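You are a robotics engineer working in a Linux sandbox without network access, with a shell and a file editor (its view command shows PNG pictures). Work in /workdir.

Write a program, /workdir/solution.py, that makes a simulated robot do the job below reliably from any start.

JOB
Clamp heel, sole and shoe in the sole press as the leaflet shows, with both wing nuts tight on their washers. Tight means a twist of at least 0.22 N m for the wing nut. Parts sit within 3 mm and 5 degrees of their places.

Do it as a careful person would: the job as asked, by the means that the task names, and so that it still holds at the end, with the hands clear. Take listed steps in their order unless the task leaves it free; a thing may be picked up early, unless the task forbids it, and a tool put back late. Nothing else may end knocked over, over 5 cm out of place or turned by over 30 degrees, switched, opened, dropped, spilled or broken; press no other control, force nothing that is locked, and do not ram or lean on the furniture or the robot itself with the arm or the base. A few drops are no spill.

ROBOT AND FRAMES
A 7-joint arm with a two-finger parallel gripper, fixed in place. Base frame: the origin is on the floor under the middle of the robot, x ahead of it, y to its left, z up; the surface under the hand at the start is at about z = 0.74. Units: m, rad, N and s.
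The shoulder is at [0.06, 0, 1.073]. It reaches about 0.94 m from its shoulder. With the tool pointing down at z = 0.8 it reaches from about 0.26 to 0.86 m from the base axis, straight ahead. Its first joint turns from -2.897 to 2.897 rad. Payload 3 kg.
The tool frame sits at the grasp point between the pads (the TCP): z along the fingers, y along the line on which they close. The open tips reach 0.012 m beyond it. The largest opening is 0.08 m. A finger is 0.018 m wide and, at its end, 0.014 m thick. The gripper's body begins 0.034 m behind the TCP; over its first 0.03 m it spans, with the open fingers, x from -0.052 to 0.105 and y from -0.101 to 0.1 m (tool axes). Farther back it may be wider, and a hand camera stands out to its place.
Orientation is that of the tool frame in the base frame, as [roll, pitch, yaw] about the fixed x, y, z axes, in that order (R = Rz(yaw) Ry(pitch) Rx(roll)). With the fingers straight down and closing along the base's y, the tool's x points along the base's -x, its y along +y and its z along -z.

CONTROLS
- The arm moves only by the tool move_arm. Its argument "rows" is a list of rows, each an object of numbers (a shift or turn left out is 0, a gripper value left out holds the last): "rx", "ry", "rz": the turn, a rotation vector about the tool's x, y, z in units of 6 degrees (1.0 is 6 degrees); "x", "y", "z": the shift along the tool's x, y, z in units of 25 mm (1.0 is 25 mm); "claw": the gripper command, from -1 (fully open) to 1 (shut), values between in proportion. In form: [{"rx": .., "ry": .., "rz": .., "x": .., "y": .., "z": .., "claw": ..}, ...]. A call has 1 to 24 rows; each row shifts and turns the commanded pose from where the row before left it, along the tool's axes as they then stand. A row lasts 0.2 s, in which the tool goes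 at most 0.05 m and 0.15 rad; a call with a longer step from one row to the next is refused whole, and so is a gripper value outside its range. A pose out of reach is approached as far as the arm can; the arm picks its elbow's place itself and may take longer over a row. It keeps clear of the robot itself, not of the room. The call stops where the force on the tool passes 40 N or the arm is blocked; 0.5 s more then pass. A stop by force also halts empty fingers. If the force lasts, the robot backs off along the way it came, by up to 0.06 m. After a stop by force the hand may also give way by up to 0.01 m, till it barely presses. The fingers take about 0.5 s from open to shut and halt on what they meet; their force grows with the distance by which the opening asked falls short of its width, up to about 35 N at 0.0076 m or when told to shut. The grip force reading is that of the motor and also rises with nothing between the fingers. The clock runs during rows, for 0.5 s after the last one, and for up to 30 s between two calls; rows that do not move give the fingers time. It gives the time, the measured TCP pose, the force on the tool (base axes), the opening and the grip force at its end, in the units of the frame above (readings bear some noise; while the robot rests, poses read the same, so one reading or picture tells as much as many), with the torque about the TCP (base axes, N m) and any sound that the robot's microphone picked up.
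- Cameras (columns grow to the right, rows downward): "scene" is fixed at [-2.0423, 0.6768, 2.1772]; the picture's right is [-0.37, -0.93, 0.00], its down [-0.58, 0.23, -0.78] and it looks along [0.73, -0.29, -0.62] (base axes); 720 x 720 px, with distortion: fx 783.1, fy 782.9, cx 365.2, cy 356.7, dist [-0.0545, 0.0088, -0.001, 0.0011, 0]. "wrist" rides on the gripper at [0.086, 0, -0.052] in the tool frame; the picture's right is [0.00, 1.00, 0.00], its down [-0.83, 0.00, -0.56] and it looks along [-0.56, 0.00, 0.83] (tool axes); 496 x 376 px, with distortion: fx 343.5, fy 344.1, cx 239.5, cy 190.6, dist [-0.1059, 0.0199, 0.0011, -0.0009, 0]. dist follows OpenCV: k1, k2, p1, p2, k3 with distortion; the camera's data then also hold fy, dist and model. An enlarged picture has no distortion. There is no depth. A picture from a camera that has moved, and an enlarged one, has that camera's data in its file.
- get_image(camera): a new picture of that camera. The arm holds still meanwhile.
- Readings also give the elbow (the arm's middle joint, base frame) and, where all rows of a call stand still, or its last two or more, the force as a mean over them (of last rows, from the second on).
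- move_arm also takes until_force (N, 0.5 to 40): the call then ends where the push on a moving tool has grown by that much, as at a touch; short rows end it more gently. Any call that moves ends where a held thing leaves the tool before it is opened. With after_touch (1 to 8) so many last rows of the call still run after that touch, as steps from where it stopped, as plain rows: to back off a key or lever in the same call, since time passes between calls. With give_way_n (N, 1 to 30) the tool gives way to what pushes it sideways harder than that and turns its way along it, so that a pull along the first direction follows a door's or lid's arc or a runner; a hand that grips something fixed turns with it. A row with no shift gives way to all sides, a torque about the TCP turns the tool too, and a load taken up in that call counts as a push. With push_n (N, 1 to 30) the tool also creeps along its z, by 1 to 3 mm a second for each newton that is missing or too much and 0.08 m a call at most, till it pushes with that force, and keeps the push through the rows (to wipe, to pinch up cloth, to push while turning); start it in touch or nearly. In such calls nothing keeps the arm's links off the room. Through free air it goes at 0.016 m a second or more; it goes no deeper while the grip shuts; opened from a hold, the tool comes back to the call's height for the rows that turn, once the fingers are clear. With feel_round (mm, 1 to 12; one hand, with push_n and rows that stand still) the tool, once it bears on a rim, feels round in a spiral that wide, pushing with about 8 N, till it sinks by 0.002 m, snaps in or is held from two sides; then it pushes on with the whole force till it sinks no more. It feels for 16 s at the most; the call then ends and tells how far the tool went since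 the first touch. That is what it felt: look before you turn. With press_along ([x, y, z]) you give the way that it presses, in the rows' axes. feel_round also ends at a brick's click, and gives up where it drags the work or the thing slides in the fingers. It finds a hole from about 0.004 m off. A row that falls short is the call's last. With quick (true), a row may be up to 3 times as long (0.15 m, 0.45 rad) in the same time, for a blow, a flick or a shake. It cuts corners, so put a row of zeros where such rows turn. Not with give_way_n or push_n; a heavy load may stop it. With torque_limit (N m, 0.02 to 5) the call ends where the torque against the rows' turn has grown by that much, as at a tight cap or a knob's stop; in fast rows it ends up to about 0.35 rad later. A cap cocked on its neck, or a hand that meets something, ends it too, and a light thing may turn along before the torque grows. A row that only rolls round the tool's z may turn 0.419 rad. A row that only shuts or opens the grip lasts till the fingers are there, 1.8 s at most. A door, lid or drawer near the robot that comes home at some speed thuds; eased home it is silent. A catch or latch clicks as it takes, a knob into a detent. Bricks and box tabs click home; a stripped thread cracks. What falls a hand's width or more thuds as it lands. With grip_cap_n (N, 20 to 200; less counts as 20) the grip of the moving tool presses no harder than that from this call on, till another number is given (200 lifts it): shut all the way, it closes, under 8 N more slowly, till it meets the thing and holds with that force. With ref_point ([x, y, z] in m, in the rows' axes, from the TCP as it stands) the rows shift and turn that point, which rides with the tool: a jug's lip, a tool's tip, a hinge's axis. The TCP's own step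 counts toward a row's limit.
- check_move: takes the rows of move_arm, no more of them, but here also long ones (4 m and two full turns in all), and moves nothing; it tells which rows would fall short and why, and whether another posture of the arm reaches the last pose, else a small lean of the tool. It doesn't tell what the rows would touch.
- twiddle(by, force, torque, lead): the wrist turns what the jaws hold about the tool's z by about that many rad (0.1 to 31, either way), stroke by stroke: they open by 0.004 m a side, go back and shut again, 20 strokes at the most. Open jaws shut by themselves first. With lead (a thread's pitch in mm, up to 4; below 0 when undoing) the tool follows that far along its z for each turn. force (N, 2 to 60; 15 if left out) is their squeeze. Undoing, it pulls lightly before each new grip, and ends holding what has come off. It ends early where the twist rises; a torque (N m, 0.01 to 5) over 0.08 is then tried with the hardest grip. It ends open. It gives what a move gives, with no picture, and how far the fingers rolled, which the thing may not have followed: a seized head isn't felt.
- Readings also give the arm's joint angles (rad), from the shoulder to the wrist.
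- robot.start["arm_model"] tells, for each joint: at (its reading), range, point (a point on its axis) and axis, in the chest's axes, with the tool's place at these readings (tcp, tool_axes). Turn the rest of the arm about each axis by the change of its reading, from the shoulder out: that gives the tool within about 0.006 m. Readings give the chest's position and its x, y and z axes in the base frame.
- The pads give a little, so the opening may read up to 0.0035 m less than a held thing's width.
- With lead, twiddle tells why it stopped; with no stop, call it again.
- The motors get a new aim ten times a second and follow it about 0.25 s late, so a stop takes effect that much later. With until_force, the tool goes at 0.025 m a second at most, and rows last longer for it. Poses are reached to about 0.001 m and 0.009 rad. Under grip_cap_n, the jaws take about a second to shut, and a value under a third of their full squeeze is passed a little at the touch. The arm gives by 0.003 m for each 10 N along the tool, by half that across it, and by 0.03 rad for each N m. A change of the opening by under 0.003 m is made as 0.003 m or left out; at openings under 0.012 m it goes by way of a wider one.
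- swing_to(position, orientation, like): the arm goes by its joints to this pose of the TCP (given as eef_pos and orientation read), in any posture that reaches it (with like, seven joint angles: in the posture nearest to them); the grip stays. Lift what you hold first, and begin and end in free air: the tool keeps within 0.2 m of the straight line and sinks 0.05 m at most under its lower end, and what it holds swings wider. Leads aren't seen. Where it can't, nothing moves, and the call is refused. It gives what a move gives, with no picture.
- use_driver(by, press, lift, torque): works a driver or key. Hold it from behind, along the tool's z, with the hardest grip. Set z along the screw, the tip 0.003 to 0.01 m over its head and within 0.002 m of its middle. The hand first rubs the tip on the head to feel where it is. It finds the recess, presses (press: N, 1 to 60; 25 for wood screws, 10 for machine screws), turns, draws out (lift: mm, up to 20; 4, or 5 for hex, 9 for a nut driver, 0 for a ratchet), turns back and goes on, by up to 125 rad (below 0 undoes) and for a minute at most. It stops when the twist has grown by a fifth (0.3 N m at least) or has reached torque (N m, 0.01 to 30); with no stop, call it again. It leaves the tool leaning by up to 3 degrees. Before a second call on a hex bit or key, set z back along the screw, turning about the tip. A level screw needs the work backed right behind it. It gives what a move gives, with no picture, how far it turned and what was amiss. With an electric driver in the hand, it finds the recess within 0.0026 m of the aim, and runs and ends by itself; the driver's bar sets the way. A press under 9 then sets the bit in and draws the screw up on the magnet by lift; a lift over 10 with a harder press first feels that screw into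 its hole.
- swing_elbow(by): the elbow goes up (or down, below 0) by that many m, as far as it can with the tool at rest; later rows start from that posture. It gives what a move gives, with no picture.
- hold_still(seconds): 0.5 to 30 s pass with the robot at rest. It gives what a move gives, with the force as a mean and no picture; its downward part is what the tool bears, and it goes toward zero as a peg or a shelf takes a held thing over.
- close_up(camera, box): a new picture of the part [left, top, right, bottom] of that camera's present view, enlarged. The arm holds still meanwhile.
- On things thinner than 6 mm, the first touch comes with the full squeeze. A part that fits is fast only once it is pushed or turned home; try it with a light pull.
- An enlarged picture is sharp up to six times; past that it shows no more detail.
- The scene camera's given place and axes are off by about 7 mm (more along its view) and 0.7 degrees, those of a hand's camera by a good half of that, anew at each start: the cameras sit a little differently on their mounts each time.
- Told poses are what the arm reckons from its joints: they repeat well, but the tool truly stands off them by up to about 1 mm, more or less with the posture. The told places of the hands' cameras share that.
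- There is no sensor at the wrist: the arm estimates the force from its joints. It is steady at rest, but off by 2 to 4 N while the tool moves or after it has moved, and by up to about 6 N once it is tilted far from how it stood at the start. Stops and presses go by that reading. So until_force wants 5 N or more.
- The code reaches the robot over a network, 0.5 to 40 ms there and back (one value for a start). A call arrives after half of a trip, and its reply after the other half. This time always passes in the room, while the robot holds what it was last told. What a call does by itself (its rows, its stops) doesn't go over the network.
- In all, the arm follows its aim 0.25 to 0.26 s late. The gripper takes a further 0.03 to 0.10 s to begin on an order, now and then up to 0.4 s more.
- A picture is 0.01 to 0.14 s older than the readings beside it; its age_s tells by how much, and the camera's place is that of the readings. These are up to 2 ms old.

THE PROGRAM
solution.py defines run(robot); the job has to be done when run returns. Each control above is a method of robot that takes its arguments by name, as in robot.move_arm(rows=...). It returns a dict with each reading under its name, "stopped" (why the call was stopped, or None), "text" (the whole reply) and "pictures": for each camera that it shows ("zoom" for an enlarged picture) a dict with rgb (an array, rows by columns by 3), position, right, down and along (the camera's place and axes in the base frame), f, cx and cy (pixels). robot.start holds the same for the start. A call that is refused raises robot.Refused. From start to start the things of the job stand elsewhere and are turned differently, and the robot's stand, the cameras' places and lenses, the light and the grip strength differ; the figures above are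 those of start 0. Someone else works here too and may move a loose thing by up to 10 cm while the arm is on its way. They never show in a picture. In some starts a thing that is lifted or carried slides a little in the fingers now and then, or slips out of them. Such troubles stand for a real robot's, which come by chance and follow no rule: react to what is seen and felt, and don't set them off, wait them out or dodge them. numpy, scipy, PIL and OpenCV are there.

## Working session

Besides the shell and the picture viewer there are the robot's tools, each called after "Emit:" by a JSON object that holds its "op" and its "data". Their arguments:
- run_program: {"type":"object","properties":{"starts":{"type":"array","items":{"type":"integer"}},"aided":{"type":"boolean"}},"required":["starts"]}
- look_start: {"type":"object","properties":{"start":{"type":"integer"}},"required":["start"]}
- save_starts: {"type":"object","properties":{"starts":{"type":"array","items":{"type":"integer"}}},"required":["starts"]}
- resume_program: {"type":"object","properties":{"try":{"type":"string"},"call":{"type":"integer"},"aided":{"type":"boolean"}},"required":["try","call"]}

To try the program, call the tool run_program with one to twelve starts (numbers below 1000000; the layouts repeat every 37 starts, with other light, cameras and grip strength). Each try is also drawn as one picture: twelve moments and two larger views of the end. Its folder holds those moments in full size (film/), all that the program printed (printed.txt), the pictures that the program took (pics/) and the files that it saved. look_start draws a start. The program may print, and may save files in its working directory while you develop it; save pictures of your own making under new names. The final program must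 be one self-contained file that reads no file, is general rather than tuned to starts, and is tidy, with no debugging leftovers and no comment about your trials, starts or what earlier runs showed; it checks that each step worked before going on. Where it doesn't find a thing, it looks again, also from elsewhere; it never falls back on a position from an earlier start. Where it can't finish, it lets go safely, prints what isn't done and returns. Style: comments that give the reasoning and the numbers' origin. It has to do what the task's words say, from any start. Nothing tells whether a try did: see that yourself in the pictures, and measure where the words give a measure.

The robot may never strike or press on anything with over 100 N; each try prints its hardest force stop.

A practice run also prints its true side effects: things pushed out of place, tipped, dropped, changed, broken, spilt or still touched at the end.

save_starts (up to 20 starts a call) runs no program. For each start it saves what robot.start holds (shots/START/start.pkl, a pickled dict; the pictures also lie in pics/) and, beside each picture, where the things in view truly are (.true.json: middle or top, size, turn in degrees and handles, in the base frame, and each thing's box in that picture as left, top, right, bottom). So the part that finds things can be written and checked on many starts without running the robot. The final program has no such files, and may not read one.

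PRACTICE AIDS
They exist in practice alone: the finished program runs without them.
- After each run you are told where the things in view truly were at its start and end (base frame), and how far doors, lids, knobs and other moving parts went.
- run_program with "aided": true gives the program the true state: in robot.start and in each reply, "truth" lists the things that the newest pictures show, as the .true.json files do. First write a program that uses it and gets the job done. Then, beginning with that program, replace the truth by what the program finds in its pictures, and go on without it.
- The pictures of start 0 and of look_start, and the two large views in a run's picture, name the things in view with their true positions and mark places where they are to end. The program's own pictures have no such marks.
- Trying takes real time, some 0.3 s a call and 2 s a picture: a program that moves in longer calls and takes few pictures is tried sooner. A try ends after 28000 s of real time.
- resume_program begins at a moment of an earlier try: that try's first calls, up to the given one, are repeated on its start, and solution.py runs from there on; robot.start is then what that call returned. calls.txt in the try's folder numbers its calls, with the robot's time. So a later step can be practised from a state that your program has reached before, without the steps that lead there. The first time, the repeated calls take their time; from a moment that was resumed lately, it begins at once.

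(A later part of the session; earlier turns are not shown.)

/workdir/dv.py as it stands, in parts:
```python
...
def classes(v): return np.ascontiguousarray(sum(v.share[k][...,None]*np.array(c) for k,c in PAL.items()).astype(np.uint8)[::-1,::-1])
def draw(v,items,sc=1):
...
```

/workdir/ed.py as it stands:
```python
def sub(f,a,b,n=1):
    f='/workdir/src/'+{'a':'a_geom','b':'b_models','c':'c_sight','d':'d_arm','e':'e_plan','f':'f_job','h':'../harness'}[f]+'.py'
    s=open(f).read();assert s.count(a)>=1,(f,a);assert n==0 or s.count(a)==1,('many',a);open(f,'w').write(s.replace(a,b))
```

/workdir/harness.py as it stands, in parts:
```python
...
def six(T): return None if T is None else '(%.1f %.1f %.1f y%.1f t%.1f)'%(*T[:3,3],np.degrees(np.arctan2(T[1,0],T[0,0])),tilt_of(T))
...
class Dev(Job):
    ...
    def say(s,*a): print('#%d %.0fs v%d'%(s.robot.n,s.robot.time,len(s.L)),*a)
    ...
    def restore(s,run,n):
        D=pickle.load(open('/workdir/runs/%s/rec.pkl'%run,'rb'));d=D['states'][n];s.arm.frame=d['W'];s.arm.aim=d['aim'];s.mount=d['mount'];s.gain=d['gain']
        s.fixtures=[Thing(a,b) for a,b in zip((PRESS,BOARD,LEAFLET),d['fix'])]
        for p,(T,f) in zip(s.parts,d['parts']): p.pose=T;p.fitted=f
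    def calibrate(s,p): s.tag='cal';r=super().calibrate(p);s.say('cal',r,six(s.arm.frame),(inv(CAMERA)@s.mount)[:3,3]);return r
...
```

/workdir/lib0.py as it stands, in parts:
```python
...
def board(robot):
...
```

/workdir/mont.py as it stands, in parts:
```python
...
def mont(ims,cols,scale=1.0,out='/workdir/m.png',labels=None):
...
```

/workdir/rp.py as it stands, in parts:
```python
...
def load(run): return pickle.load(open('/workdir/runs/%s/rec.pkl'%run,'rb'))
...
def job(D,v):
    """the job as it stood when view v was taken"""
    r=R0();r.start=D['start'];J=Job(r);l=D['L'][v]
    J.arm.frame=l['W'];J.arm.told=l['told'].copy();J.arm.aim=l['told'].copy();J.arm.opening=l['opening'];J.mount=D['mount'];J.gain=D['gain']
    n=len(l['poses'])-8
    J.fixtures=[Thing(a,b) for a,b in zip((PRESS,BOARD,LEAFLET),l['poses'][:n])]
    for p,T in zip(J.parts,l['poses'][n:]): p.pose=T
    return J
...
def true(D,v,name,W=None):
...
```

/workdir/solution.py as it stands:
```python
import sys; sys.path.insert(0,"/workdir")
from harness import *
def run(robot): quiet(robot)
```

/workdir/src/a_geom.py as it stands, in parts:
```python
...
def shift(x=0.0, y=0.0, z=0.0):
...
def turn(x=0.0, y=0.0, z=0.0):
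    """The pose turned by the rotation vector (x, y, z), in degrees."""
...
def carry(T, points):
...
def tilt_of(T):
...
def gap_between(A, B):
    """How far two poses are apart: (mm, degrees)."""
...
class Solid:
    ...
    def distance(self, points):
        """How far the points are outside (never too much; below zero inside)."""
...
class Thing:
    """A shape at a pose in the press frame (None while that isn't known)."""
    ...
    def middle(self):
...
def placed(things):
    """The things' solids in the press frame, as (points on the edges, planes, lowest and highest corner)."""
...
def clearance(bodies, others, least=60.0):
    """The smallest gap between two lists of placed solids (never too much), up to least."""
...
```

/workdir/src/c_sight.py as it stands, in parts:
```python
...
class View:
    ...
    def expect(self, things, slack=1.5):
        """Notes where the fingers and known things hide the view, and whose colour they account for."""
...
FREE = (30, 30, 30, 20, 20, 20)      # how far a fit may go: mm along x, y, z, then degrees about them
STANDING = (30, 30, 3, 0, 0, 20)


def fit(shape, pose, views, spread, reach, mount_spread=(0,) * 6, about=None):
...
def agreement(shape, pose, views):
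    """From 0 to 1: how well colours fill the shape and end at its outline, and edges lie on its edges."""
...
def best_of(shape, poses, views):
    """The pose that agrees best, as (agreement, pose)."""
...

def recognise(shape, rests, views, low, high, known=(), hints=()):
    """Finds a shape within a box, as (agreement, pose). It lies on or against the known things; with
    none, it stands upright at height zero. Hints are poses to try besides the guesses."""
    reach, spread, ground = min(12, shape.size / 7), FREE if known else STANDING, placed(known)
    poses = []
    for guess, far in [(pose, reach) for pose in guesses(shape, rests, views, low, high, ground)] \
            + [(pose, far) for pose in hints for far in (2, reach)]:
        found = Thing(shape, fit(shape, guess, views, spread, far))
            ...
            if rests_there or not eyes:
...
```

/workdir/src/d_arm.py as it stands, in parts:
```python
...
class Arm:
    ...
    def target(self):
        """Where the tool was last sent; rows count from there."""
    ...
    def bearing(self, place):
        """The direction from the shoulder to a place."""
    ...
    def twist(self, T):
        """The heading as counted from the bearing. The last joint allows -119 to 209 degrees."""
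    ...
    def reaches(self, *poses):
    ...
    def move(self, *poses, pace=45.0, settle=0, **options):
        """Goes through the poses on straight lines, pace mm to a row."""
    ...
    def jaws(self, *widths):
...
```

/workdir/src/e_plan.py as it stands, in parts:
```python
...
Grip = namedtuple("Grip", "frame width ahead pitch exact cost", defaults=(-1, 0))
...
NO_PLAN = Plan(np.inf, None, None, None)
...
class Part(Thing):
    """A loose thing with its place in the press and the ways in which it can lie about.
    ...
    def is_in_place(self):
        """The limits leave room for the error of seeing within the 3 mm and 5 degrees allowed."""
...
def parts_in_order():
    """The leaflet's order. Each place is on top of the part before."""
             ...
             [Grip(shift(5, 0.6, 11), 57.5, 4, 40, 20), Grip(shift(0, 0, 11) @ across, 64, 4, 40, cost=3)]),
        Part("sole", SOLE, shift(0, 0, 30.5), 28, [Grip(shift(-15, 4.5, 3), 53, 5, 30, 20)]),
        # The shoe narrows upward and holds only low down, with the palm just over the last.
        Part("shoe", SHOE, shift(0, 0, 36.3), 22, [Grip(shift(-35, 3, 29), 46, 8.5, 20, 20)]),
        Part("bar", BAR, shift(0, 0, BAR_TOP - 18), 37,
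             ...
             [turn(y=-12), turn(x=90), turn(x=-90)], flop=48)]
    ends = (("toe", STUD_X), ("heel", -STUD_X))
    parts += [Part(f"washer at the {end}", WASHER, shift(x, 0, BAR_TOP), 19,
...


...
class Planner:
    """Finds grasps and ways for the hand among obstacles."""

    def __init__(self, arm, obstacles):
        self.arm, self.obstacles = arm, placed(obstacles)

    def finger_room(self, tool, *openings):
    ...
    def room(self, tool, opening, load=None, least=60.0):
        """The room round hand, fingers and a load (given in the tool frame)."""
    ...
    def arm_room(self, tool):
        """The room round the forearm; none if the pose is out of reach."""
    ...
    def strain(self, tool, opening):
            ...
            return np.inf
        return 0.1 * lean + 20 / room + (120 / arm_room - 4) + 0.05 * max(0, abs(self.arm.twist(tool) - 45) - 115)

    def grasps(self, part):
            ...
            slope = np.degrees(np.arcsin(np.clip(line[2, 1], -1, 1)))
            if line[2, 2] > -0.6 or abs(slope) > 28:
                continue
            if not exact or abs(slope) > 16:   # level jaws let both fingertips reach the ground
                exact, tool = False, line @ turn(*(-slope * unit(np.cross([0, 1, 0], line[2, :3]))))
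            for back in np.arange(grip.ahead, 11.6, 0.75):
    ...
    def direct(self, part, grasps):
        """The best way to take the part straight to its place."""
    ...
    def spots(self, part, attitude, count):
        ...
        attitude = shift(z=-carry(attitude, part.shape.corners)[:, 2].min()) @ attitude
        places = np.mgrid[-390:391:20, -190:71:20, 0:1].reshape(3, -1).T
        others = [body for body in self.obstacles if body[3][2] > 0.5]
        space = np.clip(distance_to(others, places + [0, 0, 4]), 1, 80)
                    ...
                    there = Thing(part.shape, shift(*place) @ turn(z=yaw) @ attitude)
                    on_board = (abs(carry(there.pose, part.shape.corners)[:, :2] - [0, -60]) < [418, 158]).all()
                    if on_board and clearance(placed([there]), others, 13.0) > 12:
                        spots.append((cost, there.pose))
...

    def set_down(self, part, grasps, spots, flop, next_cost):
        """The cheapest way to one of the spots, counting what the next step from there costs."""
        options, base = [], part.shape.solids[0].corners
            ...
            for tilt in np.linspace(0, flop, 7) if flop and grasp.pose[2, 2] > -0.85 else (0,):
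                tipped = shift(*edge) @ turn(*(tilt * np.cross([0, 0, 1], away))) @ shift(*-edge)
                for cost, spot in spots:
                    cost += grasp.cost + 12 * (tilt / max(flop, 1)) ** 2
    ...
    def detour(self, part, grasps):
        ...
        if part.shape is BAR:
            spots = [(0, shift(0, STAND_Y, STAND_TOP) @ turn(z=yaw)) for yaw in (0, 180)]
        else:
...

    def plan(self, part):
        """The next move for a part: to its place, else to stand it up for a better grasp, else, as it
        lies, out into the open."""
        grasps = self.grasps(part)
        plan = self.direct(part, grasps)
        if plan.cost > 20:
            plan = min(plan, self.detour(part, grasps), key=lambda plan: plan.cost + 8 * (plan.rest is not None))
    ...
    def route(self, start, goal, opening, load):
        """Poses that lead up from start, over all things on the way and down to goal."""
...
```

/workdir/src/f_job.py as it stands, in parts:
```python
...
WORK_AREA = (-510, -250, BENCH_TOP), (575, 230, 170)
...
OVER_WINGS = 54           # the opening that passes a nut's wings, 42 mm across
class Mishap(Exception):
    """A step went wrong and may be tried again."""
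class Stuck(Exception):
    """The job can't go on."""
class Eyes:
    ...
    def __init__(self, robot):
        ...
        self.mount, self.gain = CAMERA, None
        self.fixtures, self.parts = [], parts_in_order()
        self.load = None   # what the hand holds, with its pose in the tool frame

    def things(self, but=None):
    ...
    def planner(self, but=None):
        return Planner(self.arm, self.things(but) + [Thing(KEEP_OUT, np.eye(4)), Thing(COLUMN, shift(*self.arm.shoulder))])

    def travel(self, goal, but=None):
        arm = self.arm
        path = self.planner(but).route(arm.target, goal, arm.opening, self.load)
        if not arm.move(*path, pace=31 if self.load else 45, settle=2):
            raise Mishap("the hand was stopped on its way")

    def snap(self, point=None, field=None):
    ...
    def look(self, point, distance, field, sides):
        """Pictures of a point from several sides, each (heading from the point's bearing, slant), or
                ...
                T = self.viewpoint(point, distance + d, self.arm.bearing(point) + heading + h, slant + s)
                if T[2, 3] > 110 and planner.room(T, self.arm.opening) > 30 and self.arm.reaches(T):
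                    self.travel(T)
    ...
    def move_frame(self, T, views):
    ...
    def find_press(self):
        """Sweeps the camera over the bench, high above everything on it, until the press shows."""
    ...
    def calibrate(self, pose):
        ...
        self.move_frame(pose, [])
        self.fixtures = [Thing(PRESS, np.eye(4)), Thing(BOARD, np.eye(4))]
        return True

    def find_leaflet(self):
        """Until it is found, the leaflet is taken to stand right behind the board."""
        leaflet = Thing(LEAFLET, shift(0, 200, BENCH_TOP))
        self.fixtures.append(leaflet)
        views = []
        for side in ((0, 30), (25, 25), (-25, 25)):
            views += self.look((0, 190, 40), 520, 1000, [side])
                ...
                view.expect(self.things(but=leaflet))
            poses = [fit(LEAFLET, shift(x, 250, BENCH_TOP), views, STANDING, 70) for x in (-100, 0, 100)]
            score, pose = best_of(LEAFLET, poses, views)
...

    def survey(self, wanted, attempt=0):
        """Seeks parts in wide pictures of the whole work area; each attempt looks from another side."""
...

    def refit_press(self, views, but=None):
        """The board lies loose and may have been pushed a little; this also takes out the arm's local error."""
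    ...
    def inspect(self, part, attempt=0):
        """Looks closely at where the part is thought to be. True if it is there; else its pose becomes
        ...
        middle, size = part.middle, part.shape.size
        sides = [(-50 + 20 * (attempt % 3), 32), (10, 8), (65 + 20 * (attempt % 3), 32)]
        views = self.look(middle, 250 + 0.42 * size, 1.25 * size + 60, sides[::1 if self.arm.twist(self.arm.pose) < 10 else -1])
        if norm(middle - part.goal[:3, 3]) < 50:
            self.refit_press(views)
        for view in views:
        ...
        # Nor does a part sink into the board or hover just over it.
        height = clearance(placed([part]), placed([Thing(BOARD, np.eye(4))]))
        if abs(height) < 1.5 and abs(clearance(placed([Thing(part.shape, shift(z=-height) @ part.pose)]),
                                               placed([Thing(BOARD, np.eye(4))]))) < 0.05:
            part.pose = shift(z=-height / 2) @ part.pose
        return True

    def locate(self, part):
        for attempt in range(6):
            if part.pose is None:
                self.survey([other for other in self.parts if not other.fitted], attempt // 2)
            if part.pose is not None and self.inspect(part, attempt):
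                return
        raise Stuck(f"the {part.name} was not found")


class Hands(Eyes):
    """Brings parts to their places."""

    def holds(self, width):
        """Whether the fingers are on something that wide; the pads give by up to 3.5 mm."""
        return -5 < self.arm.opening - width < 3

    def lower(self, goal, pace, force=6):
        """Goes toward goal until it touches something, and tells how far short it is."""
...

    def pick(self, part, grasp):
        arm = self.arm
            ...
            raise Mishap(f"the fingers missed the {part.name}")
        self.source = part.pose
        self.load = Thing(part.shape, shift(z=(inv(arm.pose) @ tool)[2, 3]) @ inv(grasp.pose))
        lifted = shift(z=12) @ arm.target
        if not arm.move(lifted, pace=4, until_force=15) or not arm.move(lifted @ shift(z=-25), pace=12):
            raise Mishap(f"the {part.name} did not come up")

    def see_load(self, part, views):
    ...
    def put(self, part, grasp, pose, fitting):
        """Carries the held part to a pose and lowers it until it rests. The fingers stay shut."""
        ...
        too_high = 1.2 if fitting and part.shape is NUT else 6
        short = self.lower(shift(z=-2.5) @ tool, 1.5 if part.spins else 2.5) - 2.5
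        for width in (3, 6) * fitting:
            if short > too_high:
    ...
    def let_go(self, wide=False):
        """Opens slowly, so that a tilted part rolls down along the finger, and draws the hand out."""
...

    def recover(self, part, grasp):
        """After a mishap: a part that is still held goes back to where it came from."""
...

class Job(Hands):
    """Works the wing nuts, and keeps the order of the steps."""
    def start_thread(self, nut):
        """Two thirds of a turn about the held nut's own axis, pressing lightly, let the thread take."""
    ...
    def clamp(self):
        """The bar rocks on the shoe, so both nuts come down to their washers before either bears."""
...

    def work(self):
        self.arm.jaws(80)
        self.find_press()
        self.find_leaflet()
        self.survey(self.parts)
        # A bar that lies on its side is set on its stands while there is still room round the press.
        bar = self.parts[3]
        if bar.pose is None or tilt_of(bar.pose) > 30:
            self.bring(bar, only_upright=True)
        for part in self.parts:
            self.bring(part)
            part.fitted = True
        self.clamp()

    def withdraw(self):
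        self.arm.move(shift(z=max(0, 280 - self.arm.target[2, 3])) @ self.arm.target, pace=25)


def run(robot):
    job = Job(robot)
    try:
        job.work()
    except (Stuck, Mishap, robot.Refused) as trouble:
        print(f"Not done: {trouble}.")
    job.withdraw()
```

View /workdir/m.png

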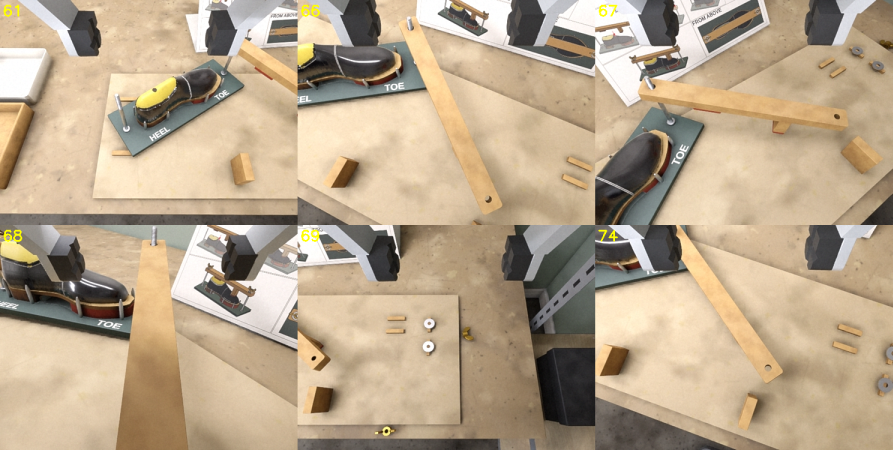

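```bash
cd /workdir && cat > e1.py <<'EOF'
from ed import sub
# planner
sub('e','ends = (("toe", STUD_X), ("heel", -STUD_X))','ends = (("heel", -STUD_X), ("toe", STUD_X))   # the far end first, so that nothing is carried over a fitted one')
sub('e','''        Part("sole", SOLE, shift(0, 0, 30.5), 28, [Grip(shift(-15, 4.5, 3), 53, 5, 30, 20)]),''',
'''        Part("sole", SOLE, shift(0, 0, 30.5), 28,
             [Grip(shift(-15, 4.5, 3) @ turn(x=roll), 53, 5, 30, 20, abs(roll)) for roll in (0, -5, 5)]
             + [Grip(shift(-78, 0.6, 3), 57.5, 5, 30, 20, 8)]),''')
sub('e','''            if line[2, 2] > -0.6 or abs(slope) > 28:
                continue
            if not exact or abs(slope) > 16:   # level jaws let both fingertips reach the ground
''','''            if line[2, 2] > -0.6 or (part.spins and abs(slope) > 28):
                continue
            if part.spins and (not exact or abs(slope) > 16):   # level jaws let both fingertips reach the ground
''')
sub('e','''    def __init__(self, arm, obstacles):
        self.arm, self.obstacles = arm, placed(obstacles)
''','''    def __init__(self, arm, things, board, failures):
        self.arm, self.board, self.failures = arm, board, failures
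        self.obstacles = placed(things + [Thing(KEEP_OUT, board), Thing(COLUMN, shift(*arm.shoulder))])
''')
sub('e','''        return 0.1 * lean + 20 / room + (120 / arm_room - 4) + 0.05 * max(0, abs(self.arm.twist(tool) - 45) - 115)
''','''        failed = sum(np.less(gap_between(tool, T), (12, 15)).all() for T in self.failures)
        return 0.1 * lean + 20 / room + (120 / arm_room - 4) + 8 * failed \\
            + 0.05 * max(0, abs(self.arm.twist(tool) - 45) - 115)
''')
sub('e','''        places = np.mgrid[-390:391:20, -190:71:20, 0:1].reshape(3, -1).T
''','''        places = carry(self.board, np.mgrid[-390:391:20, -170:71:20, 0:1].reshape(3, -1).T)
''')
sub('e','''                    on_board = (abs(carry(there.pose, part.shape.corners)[:, :2] - [0, -60]) < [418, 158]).all()
                    if on_board and clearance''','''                    corners = carry(inv(self.board) @ there.pose, part.shape.corners) * [1, 1, 0]
                    if BOARD.solids[0].distance(corners).max() < 0.1 and clearance''')
sub('e','''                tipped = shift(*edge) @ turn(*(tilt * np.cross([0, 0, 1], away))) @ shift(*-edge)
''','''                tipped = shift(*edge - away * min(5, tilt / 5)) @ turn(*(tilt * np.cross([0, 0, 1], away))) @ shift(*-edge)
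''')
sub('e','''"""The cheapest way to one of the spots, counting what the next step from there costs."""''',
'''"""The cheapest way to one of the spots, counting what the next step from there costs. The part
        may be let go tipped onto its far edge; it then slides off the finger by up to 5 mm."""''')
sub('e','spots = [(0, shift(0, STAND_Y','spots = [(0, self.board @ shift(0, STAND_Y')
sub('e','''    def plan(self, part):
        """The next move for a part: to its place, else to stand it up for a better grasp, else, as it
        lies, out into the open."""
        grasps = self.grasps(part)
        plan = self.direct(part, grasps)
''','''    def plan(self, part, aside=False):
        """The next move for a part: to its place (unless it is to go aside), else to stand it up for a
        better grasp, else, as it lies, out into the open."""
        grasps = self.grasps(part)
        plan = NO_PLAN if aside else self.direct(part, grasps)
''')
# job
sub('f','''        self.fixtures, self.parts = [], parts_in_order()
        self.load = None   # what the hand holds, with its pose in the tool frame
''','''        self.press, self.board, self.leaflet = self.fixtures = [Thing(PRESS), Thing(BOARD), Thing(LEAFLET)]
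        self.parts = parts_in_order()
        self.load = None     # what the hand holds, with its pose in the tool frame
        self.failures = []   # tool poses at which a grasp came to nothing
''')
sub('f','''        return Planner(self.arm, self.things(but) + [Thing(KEEP_OUT, np.eye(4)), Thing(COLUMN, shift(*self.arm.shoulder))])
''','''        return Planner(self.arm, self.things(but), self.board.pose, self.failures)
''')
sub('f','''        path = self.planner(but).route(arm.target, goal, arm.opening, self.load)
        if not arm.move(*path, pace=31 if self.load else 45, settle=2):
            raise Mishap("the hand was stopped on its way")
''','''        for _ in range(3):   # near the base, the arm can fall short while its elbow goes round
            path = self.planner(but).route(arm.target, goal, arm.opening, self.load)
            if arm.move(*path, pace=31 if self.load else 45, settle=2):
                return
            if arm.reply["stopped"]:
                raise Mishap(f"a move was {arm.reply['stopped'].split(';')[0]}")
        raise Mishap("the arm fell short")
''')
sub('f','''planner.room(T, self.arm.opening) > 30 and self.arm.reaches(T):''','''planner.room(T, self.arm.opening) > 30 and planner.arm_room(T) > 29:''')
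sub('f','''        self.fixtures = [Thing(PRESS, np.eye(4)), Thing(BOARD, np.eye(4))]
''','''        self.press.pose = self.board.pose = np.eye(4)
''')
sub('f','''        leaflet = Thing(LEAFLET, shift(0, 200, BENCH_TOP))
        self.fixtures.append(leaflet)
        views = []
''','''        leaflet, views = self.leaflet, []
        leaflet.pose = shift(40, 200, BENCH_TOP)
''')
sub('f','''views, STANDING, 70) for x in (-100, 0, 100)]''','''views, SLIDING, 70) for x in range(-80, 161, 40)]''')
sub('c','''STANDING = (30, 30, 3, 0, 0, 20)
''','''STANDING = (30, 30, 3, 0, 0, 20)
SLIDING = (30, 30, 0, 0, 0, 20)
''')
s=open('src/f_job.py').read()
i=s.index('    def survey(self');j=s.index('    def refit_press')
s=s[:i]+'''    def survey(self, attempt=0, phantoms=()):
        """Seeks all loose parts in wide pictures of the whole work area; each attempt looks from another
        side. Phantoms are look-alikes that are not to be found again."""
        side = ((0, 10), (30, 25), (-30, 25), (150, 5))[attempt % 4]
        points = [(x, -20, 0) for x in (-300, 0, 260, 400)][::1 if self.arm.pose[0, 3] < 0 else -1]
        views = [view for point in points
                 for view in self.look(point, 470, 1000, [(side[0] + 90 - self.arm.bearing(point), side[1])])]
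        loose = [part for part in self.parts if not part.fitted]
        for part in loose:
            part.pose = None
        self.follow_fixtures(views)
        for part in sorted(loose, key=lambda part: (part.shape is not SHOE, -part.shape.size)):
            for view in views:
                view.expect(self.things() + list(phantoms))
            score, pose = recognise(part.shape, part.rests, views, *WORK_AREA, self.things())
            part.pose = pose if score > 0.4 else None
        for first, second in zip(loose, loose[1:]):   # of two alike, the one on the first stud is the first
            if first.shape is second.shape and second.pose is not None:
                if first.pose is None or gap_between(second.pose, first.goal)[0] < 30:
                    first.pose, second.pose = second.pose, first.pose

    def follow_fixtures(self, views):
        """Press, board and leaflet lie loose as well. Where one is no longer in its place, it is sought nearby."""
        for thing in self.fixtures:
            for view in views:
                view.expect(self.things(but=thing))
            before = agreement(thing.shape, fit(thing.shape, thing.pose, views, SLIDING, 3), views)
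            if before < 0.55 and thing is not self.board:
                poses = [fit(thing.shape, shift(x, y) @ thing.pose, views, SLIDING, 45) for x in (-60, 0, 60) for y in (-60, 0, 60)]
                score, pose = best_of(thing.shape, poses, views)
                if score > max(0.5, before + 0.1):
                    thing.pose = pose
        moved = self.press.pose
        self.move_frame(moved, views)
        for thing in self.fixtures:
            thing.pose = inv(moved) @ thing.pose

'''+s[j:]
i=s.index('    def locate(self');j=s.index('class Hands')
s=s[:i]+'''    def locate(self, part):
        phantoms = []
        for attempt in range(8):
            if part.pose is None:
                self.survey(attempt, phantoms[-3:])
            guess = part.pose
            for again in range(2):
                if part.pose is not None and self.inspect(part, attempt + again):
                    return
            phantoms += [Thing(part.shape, guess)] * (guess is not None and part.spins)
            part.pose = None
        raise Stuck(f"the {part.name} was not found")


'''+s[j:]
i=s.index('    def recover(self');j=s.index('class Job')
s=s[:i]+'''    def recover(self, part, grasp, source):
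        """After a mishap, a part that is still held goes back to where it came from, unless it is stuck."""
        arm = self.arm
        if self.load and self.holds(grasp.width) and self.lift(part):
            with suppress(Mishap):
                self.travel(shift(z=part.drop_in) @ source @ inv(self.load.pose), but=part)
        if self.load and self.holds(grasp.width):
            self.lower(shift(z=BENCH_TOP - (arm.target @ self.load.pose)[2, 3]) @ arm.target, 2)
        self.let_go()

    def advance(self, part, aside):
        """Takes the part one move further."""
        _, grasp, pose, rest = self.planner(but=part).plan(part, aside)
        if not grasp:
            raise Mishap(f"the {part.name} can't be taken as it lies")
        source = part.pose
        try:
            self.pick(part, grasp)
            self.put(part, grasp, pose, fitting=rest is None)
        except (Mishap, self.robot.Refused):
            if not self.load:
                self.failures.append(source @ grasp.pose)
            self.recover(part, grasp, source)
            raise
        part.pose = pose if rest is None else rest
        if rest is None and part.shape is NUT:
            self.start_thread(part)
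        self.let_go(wide=tilt_of(inv(pose) @ part.pose) > 3)

    def check_shoe(self):
        """Only low pins hold the shoe, so the bar may have pushed it askew. Then the bar comes off again."""
        shoe, bar = self.parts[2:4]
        shoe.fitted = False
        self.locate(shoe)
        if not shoe.is_in_place():
            self.bring(bar, aside=True)
            self.bring(shoe)
        shoe.fitted = True

    def bring(self, part, aside=False):
        """Looks, moves the part, and looks again, until it is in its place (or upright beside the press)."""
        for attempt in range(12):
            try:
                self.locate(part)
                if part.shape is BAR and attempt and not aside:
                    self.check_shoe()
                if (tilt_of(part.pose) < 30 and abs(part.middle[1]) > 80) if aside else part.is_in_place():
                    part.fitted = not aside
                    return
                self.advance(part, aside)
            except (Mishap, self.robot.Refused) as mishap:
                print(f"Trying again: {mishap}.")
                part.pose = None   # other things may have been moved as well, so all are sought anew
        raise Stuck(f"the {part.name} could not be fitted")


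'''+s[j:]
i=s.index('    def work(self')
s=s[:i]+'''    def work(self):
        if self.press.pose is None:
            self.arm.jaws(80)
            self.find_press()
        self.find_leaflet()
        for nut in self.parts[6:]:
            nut.fitted = False
        self.survey()
        # A bar that lies on its side is set on its stands while there is still room round the press.
        bar = self.parts[3]
        if bar.pose is None or tilt_of(bar.pose) > 30:
            self.bring(bar, aside=True)
        for part in self.parts:
            if not part.fitted:
                self.bring(part)
        self.clamp()

    def withdraw(self):
        self.arm.jaws(max(self.arm.opening, OVER_WINGS))
        self.arm.move(shift(z=max(0, 280 - self.arm.target[2, 3])) @ self.arm.target, pace=25)


def run(robot):
    job = Job(robot)
    for _ in range(4):
        try:
            return job.work()
        except (Mishap, robot.Refused) as mishap:
            print(f"Trying again: {mishap}.")
        except Stuck as reason:
            print(f"Giving up: {reason}.")
            break
        finally:
            job.withdraw()
    print("Not done:", ", ".join([f"fitting the {part.name}" for part in job.parts if not part.fitted] + ["tightening"]))
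'''
open('src/f_job.py','w').write(s)
sub('f','''        self.source = part.pose
''','')
sub('f','''        lifted = shift(z=12) @ arm.target
        if not arm.move(lifted, pace=4, until_force=15) or not arm.move(lifted @ shift(z=-25), pace=12):
            raise Mishap(f"the {part.name} did not come up")
''','''        if not self.lift(part) or (tilt_of(tool @ DOWN) > 12 and not arm.move(arm.target @ shift(z=-30), pace=12)):
            raise Mishap(f"the {part.name} did not come up")
''')
sub('f','''    def pick(self, part, grasp):''','''    def lift(self, part):
        """Lifts the held part a little, or clear of pins and studs. The loose press weighs some 12 N and
        would come along with a jammed part, so the pull stays under that."""
        off = (part.goal - self.arm.target @ self.load.pose)[:3, 3]
        height = 12 if norm(off[:2]) > 20 else max(5, off[2] + part.drop_in)
        return self.arm.move(shift(z=height) @ self.arm.target, pace=4, until_force=15 if part.shape is SHOE else 10)

    def pick(self, part, grasp):''')
sub('f','''        short = self.lower(shift(z=-2.5) @ tool, 1.5 if part.spins else 2.5) - 2.5
''','''        beyond = 2.5 if fitting else 4
        short = self.lower(shift(z=-beyond) @ tool, 1.5 if part.spins else 2.5) - beyond
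''')
sub('f','''        height = clearance(placed([part]), placed([Thing(BOARD, np.eye(4))]))
        if abs(height) < 1.5 and abs(clearance(placed([Thing(part.shape, shift(z=-height) @ part.pose)]),
                                               placed([Thing(BOARD, np.eye(4))]))) < 0.05:
''','''        board = placed([self.board])
        height = clearance(placed([part]), board)
        if abs(height) < 1.5 and abs(clearance(placed([Thing(part.shape, shift(z=-height) @ part.pose)]), board)) < 0.05:
''')
sub('f','''(65 + 20 * (attempt % 3), 32)]
''','''(65 + 20 * (attempt % 3), 32)]
        if part.shape is BAR or attempt > 1:   # the bar's ends are told apart by the blocks under it
            sides.append((178, 38))
''')
sub('f','''        for thing in self.fixtures:
            for view in views:
                view.expect(self.things(but=thing))''','''        for thing in (self.press, self.leaflet):
            for view in views:
                view.expect(self.things(but=thing))''')
sub('f','if before < 0.55 and thing is not self.board:','if before < 0.55:')
sub('f','"""Press, board and leaflet lie loose as well.','"""Press and leaflet stand loose as well.')
# harness
sub('h','''        s.fixtures=[Thing(a,b) for a,b in zip((PRESS,BOARD,LEAFLET),d['fix'])]
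''','''        for t,T in zip(s.fixtures,d['fix']): t.pose=T
''')
sub('h',"    def refit_press(","    def follow_fixtures(s,v): W=s.arm.frame;L=s.leaflet.pose;super().follow_fixtures(v);s.say('  fixtures',six(inv(W)@s.arm.frame),six(inv(L)@s.leaflet.pose))\n    def refit_press(")
s=open('rp.py').read().replace("    J.fixtures=[Thing(a,b) for a,b in zip((PRESS,BOARD,LEAFLET),l['poses'][:n])]\n","    for t,T in zip(J.fixtures,l['poses'][:n]): t.pose=T\n");open('rp.py','w').write(s)
EOF
python e1.py; cat > build.py <<'EOF'
import re,glob
head='''"""Clamps heel, sole and shoe in the sole press and tightens both wing nuts.

The hand camera finds each thing by fitting its shape to pictures from several sides. A planner picks
a grasp and a way that clear all known things. Each part is lowered by feel and looked at again before
the next one is taken. Lengths are in mm and angles in degrees, unless a comment says otherwise."""

'''
parts=[re.sub(r'^from [a-f]_\w+ import \*\n','',open(f).read(),flags=re.M).strip('\n') for f in sorted(glob.glob('/workdir/src/[a-f]_*.py'))]
open('/workdir/solution.py','w').write(head+'\n\n\n'.join(parts)+'\n')
EOF
cat > t7.py <<'EOF'
from rp import *
for r in '018_start7 018_start1 018_start3 018_start12 018_start24'.split():
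    D=load(r);I=[i for i,l in enumerate(D['L']) if l['tag']=='leaflet'];J=job(D,I[0]);it=iter([[view(D,i)] for i in I]+[[]]*9);J.look=lambda *a:next(it);t=time.time();J.find_leaflet();print(r,six(J.leaflet.pose),true(D,I[0],'leaf'),'%.1fs'%(time.time()-t));L=J.leaflet.pose
    S=[i for i,l in enumerate(D['L']) if l['tag']=='survey']
    for k in range(0,min(len(S),12),4):
        J=job(D,S[k]);J.leaflet.pose=L;V=[view(D,i) for i in S[k:k+4]];out=[]
        for p in J.parts:
            if p.pose is not None and not p.is_in_place(): p.pose=None
        for th in (J.press,J.leaflet):
            for v in V: v.expect(J.things(but=th))
            out.append(round(agreement(th.shape,fit(th.shape,th.pose,V,SLIDING,3),V),2))
        t=time.time();J.follow_fixtures(V);print('   ',out,six(J.board.pose),'%.1fs'%(time.time()-t))
EOF
export OMP_NUM_THREADS=1 OPENBLAS_NUM_THREADS=1; python t7.py
```

```text
018_start7 (160.5 219.8 -9.0 y-1.2 t0.0) [(array([ 90.82, 221.8 , 123.9 ]), np.float64(-0.9135871382850667), 0)] 0.4s
    [np.float64(0.85), np.float64(0.62)] (0.0 0.0 0.0 y0.0 t0.0) 0.3s
    [np.float64(0.81), np.float64(0.66)] (0.0 0.0 0.0 y0.0 t0.0) 0.4s
018_start1 (7.2 276.8 -9.0 y-10.7 t0.0) [] 0.3s
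    [np.float64(0.87), np.float64(0.79)] (0.0 0.0 0.0 y0.0 t0.0) 0.5s
    [np.float64(0.86), np.float64(0.79)] (0.0 0.0 0.0 y0.0 t0.0) 0.5s
    [np.float64(0.82), np.float64(0.81)] (0.0 0.0 0.0 y0.0 t0.0) 0.4s
018_start3 (42.6 255.1 -9.0 y5.3 t0.0) [(array([ 43.3 , 255.92, 123.96]), np.float64(4.85063303403706), 0)] 0.4s
    [np.float64(0.84), np.float64(0.78)] (0.0 0.0 0.0 y0.0 t0.0) 0.4s
    [np.float64(0.86), np.float64(0.8)] (0.0 0.0 0.0 y0.0 t0.0) 0.6s
    [np.float64(0.86), np.float64(0.83)] (0.0 0.0 0.0 y0.0 t0.0) 0.4s
018_start12 (99.9 254.5 -9.0 y-6.1 t0.0) [(array([100.55, 255.84, 123.87]), np.float64(-6.133484205130202), 0)] 0.5s
    [np.float64(0.85), np.float64(0.84)] (0.0 0.0 0.0 y0.0 t0.0) 0.4s
    [np.float64(0.79), np.float64(0.84)] (0.0 0.0 0.0 y0.0 t0.0) 0.4s
    [np.float64(0.79), np.float64(0.83)] (0.0 0.0 0.0 y0.0 t0.0) 0.5s
018_start24 (83.9 246.7 -9.0 y-1.1 t0.0) [(array([ 83.9 , 247.67, 123.92]), np.float64(-1.0056397445369214), 0)] 0.5s
    [np.float64(0.86), np.float64(0.87)] (0.0 0.0 0.0 y0.0 t0.0) 0.4s
    [np.float64(0.86), np.float64(0.88)] (0.0 0.0 0.0 y0.0 t0.0) 0.4s
```

```bash
cd /workdir && cat > t7.py <<'EOF'
from rp import *
D=load('018_start3');S=[i for i,l in enumerate(D['L']) if l['tag']=='survey']
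for k in range(12,min(len(S),28),4):
        J=job(D,S[k]);J.leaflet.pose=shift(42.6,255,-9)@turn(z=5.3);V=[view(D,i) for i in S[k:k+4]];out=[]
        for p in J.parts[3:]: p.pose=None
        for th in (J.press,J.leaflet):
            for v in V: v.expect(J.things(but=th))
            out.append(round(agreement(th.shape,fit(th.shape,th.pose,V,SLIDING,3),V),2))
        t=time.time();J.follow_fixtures(V);print('   ',out,six(J.board.pose),'%.1fs'%(time.time()-t),true(D,S[k+1],'bed'))
D=load('018_start7');I=[i for i,l in enumerate(D['L']) if l['tag'] in('leaflet','survey')][:5];J=job(D,I[0]);V=[view(D,i) for i in I]
for v in V: v.expect(J.things(but=J.leaflet))
for x in range(-80,161,40): T=fit(LEAFLET,shift(x,250,-9),V[:1],SLIDING,70);print(six(T),'%.2f %.2f'%(agreement(LEAFLET,T,V[:1]),agreement(LEAFLET,T,V)))
T=shift(91,222,-9)@turn(z=-1);print(agreement(LEAFLET,T,V[:1]),agreement(LEAFLET,T,V))
mont([draw(V[0],[(LEAFLET,T)]),classes(V[0])],2,1)
EOF
export OMP_NUM_THREADS=1 OPENBLAS_NUM_THREADS=1; python t7.py
```

```text
    [np.float64(0.06), np.float64(0.19)] (0.0 0.0 0.0 y0.0 t0.0) 4.8s []
    [np.float64(0.06), np.float64(0.28)] (0.0 0.0 0.0 y0.0 t0.0) 5.9s []
    [np.float64(0.07), np.float64(0.36)] (0.0 0.0 0.0 y0.0 t0.0) 6.3s []
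    [np.float64(0.07), np.float64(0.36)] (0.0 0.0 0.0 y0.0 t0.0) 5.8s []
(-101.6 225.4 -9.0 y-1.2 t0.0) 0.48 0.49
(-57.8 224.5 -9.0 y-1.2 t0.0) 0.54 0.55
(56.9 222.0 -9.0 y-1.2 t0.0) 0.61 0.61
(56.9 222.0 -9.0 y-1.2 t0.0) 0.61 0.61
(56.9 222.0 -9.0 y-1.2 t0.0) 0.61 0.61
(56.9 222.0 -9.0 y-1.2 t0.0) 0.61 0.61
(160.5 219.8 -9.0 y-1.2 t0.0) 0.69 0.65
0.84853367328644 0.8207385916798111
```

View /workdir/m.png

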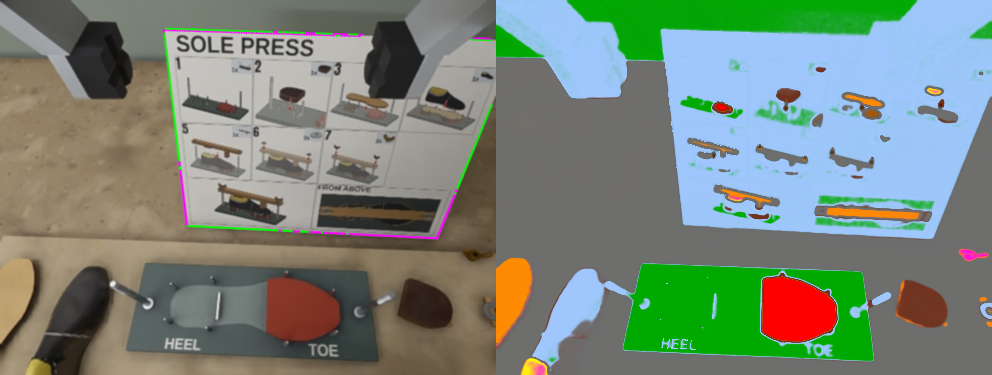

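```bash
cd /workdir && cat > e1.py <<'EOF'
from ed import sub
sub('c','''def recognise(shape''','''def seek_near(thing, views):
    """Seeks a large, upright thing up to some 130 mm from where it is thought to be, as (agreement, pose)."""
    pose = thing.pose
    for reach, steps in ((70, [(x, y) for x in (-70, 0, 70) for y in (-50, 50)]), (16, [(x, 0) for x in range(-140, 141, 20)])):
        poses = [fit(thing.shape, pose @ shift(*step), views, SLIDING, reach) for step in steps]
        score, pose = best_of(thing.shape, poses, views)
    return score, pose


def recognise(shape''')
sub('f','''            poses = [fit(LEAFLET, shift(x, 250, BENCH_TOP), views, SLIDING, 70) for x in range(-80, 161, 40)]
            score, pose = best_of(LEAFLET, poses, views)
            if score > 0.55:
''','''            score, pose = seek_near(leaflet, views)
            if score > SURE:
''')
sub('f','''            if before < 0.55:
                poses = [fit(thing.shape, shift(x, y) @ thing.pose, views, SLIDING, 45) for x in (-60, 0, 60) for y in (-60, 0, 60)]
                score, pose = best_of(thing.shape, poses, views)
''','''            if before < SURE:
                score, pose = seek_near(thing, views)
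''')
EOF
python e1.py; cat > t7.py <<'EOF'
from rp import *
import glob
for r in sorted(glob.glob('runs/01[78]*')):
    r=r[5:];D=load(r);I=[i for i,l in enumerate(D['L']) if l['tag']=='leaflet'];J=job(D,I[0]);it=iter([[view(D,i)] for i in I]+[[]]*9);J.look=lambda *a:next(it);t=time.time();J.find_leaflet();print(r,six(J.leaflet.pose),[x[0] for x in true(D,I[0],'leaf')],'%.1fs'%(time.time()-t))
EOF
export OMP_NUM_THREADS=1 OPENBLAS_NUM_THREADS=1; python t7.py; python d7.py 018_start7 018_start4 018_start13 018_start26 018_start12 018_start30| grep -v direct | cut -c1-150; cat solution.py
```

```text
017_start17 (-45.2 259.5 -9.0 y-8.6 t0.0) [array([-44.69, 259.69, 124.73])] 1.1s
017_start2 (19.9 262.1 -9.0 y-10.3 t0.0) [array([ 19.01, 262.6 , 123.67])] 1.1s
017_start28 (54.2 278.1 -9.0 y12.6 t0.0) [array([ 53.98, 278.87, 123.75])] 1.0s
017_start4 (0.3 239.4 -9.0 y-0.1 t0.0) [array([  1.4 , 240.34, 126.4 ])] 1.0s
018_start1 (7.1 276.8 -9.0 y-10.7 t0.0) [] 1.1s
018_start12 (99.9 254.5 -9.0 y-6.1 t0.0) [array([100.55, 255.84, 123.87])] 0.9s
018_start13 (85.8 269.3 -9.0 y6.0 t0.0) [array([ 87.25, 269.98, 124.07])] 1.1s
018_start24 (83.9 246.7 -9.0 y-1.1 t0.0) [array([ 83.9 , 247.67, 123.92])] 1.2s
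018_start26 (57.9 261.5 -9.0 y8.4 t0.0) [array([ 58.41, 262.47, 123.95])] 1.2s
018_start28 (53.8 278.2 -9.0 y12.6 t0.0) [array([ 53.59, 279.04, 123.91])] 1.2s
018_start3 (42.5 255.1 -9.0 y5.3 t0.0) [array([ 43.3 , 255.92, 123.96])] 0.8s
018_start30 (-1.8 288.8 -9.0 y-1.5 t0.0) [] 1.0s
018_start4 (-0.1 238.6 -9.0 y-0.1 t0.0) [array([  0.78, 240.59, 124.2 ])] 1.0s
018_start7 (90.7 221.3 -9.0 y-1.2 t0.0) [array([ 90.82, 221.8 , 123.9 ])] 1.1s
018_start7
   wing n detour t10 (-12,-240,24 tw185 ln9) (5,-3,167 tw55 ln70) 0.06s rows 42 room 15 unreach 3 [9, 23, 23, 27, 29, 44, 59, 68, 95, 129, 148, 149, 1
   wing n detour t0 (343,88,38 tw12 ln20) (233,-175,38 tw51 ln20) 0.04s rows 25 room 16 unreach 0 [20, 20, 20, 19, 20, 20, 20, 19, 20]
018_start4
   bar detour t40 (38,-211,38 tw-18 ln0) (5,-173,94 tw101 ln50) 0.08s rows 31 room 16 unreach 0 [19, 71, 67, 61, 69, 62, 65, 66, 47, 64, 39]
   wing n detour t0 (421,15,37 tw81 ln6) (211,-170,44 tw126 ln1) 0.04s rows 21 room 16 unreach 0 [9, 17, 17, 17, 18, 18, 18]
018_start13
   bar detour t40 (-35,-160,38 tw59 ln0) (5,-173,94 tw81 ln50) 0.05s rows 14 room 14 unreach 0 [19, 73, 68, 54, 40]
  NOPLAN wing nut at the heel (381.7 128.5 -14.3 y165.3 t25.3)
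   wing n detour t0 (230,-165,44 tw45 ln0) (245,-170,44 tw109 ln0) 0.03s rows 11 room 20 unreach 0 [20, 20, 20, 20]
018_start26
   bar detour t40 (89,-206,36 tw101 ln0) (-46,-173,94 tw76 ln50) 0.06s rows 17 room 16 unreach 1 [17, 71, 71, 62, 51, 40]
018_start12
   heel detour t0 (260,10,43 tw112 ln0) (250,-110,35 tw86 ln0) 0.04s rows 12 room 16 unreach 0 [28, 24, 21, 20]
   wing n detour t119 (302,126,25 tw18 ln21) (259,-110,35 tw-66 ln21) 0.05s rows 30 room 18 unreach 0 [9, 63, 35, 35, 35, 34, 34, 34, 34, 35]
   wing n detour t10 (265,-111,35 tw-66 ln39) (8,4,168 tw115 ln69) 0.09s rows 41 room 8 unreach 0 [20, 19, 22, 27, 41, 47, 57, 102, 161, 193, 200, 216
018_start30
   bar detour t40 (110,-121,44 tw89 ln1) (9,-167,99 tw-94 ln50) 0.11s rows 38 room 15 unreach 0 [16, 95, 96, 87, 70, 67, 59, 60, 67, 70, 55, 55, 48]
   wing n detour t117 (459,-170,24 tw135 ln3) (346,-171,36 tw126 ln3) 0.02s rows 9 room 16 unreach 0 [7, 16, 16]
   wing n detour t10 (345,-171,35 tw-54 ln37) (8,4,168 tw116 ln69) 0.08s rows 44 room 9 unreach 0 [20, 19, 21, 24, 35, 53, 54, 62, 118, 167, 171, 205,
import sys; sys.path.insert(0,"/workdir")
from harness import *
def run(robot): quiet(robot)
```

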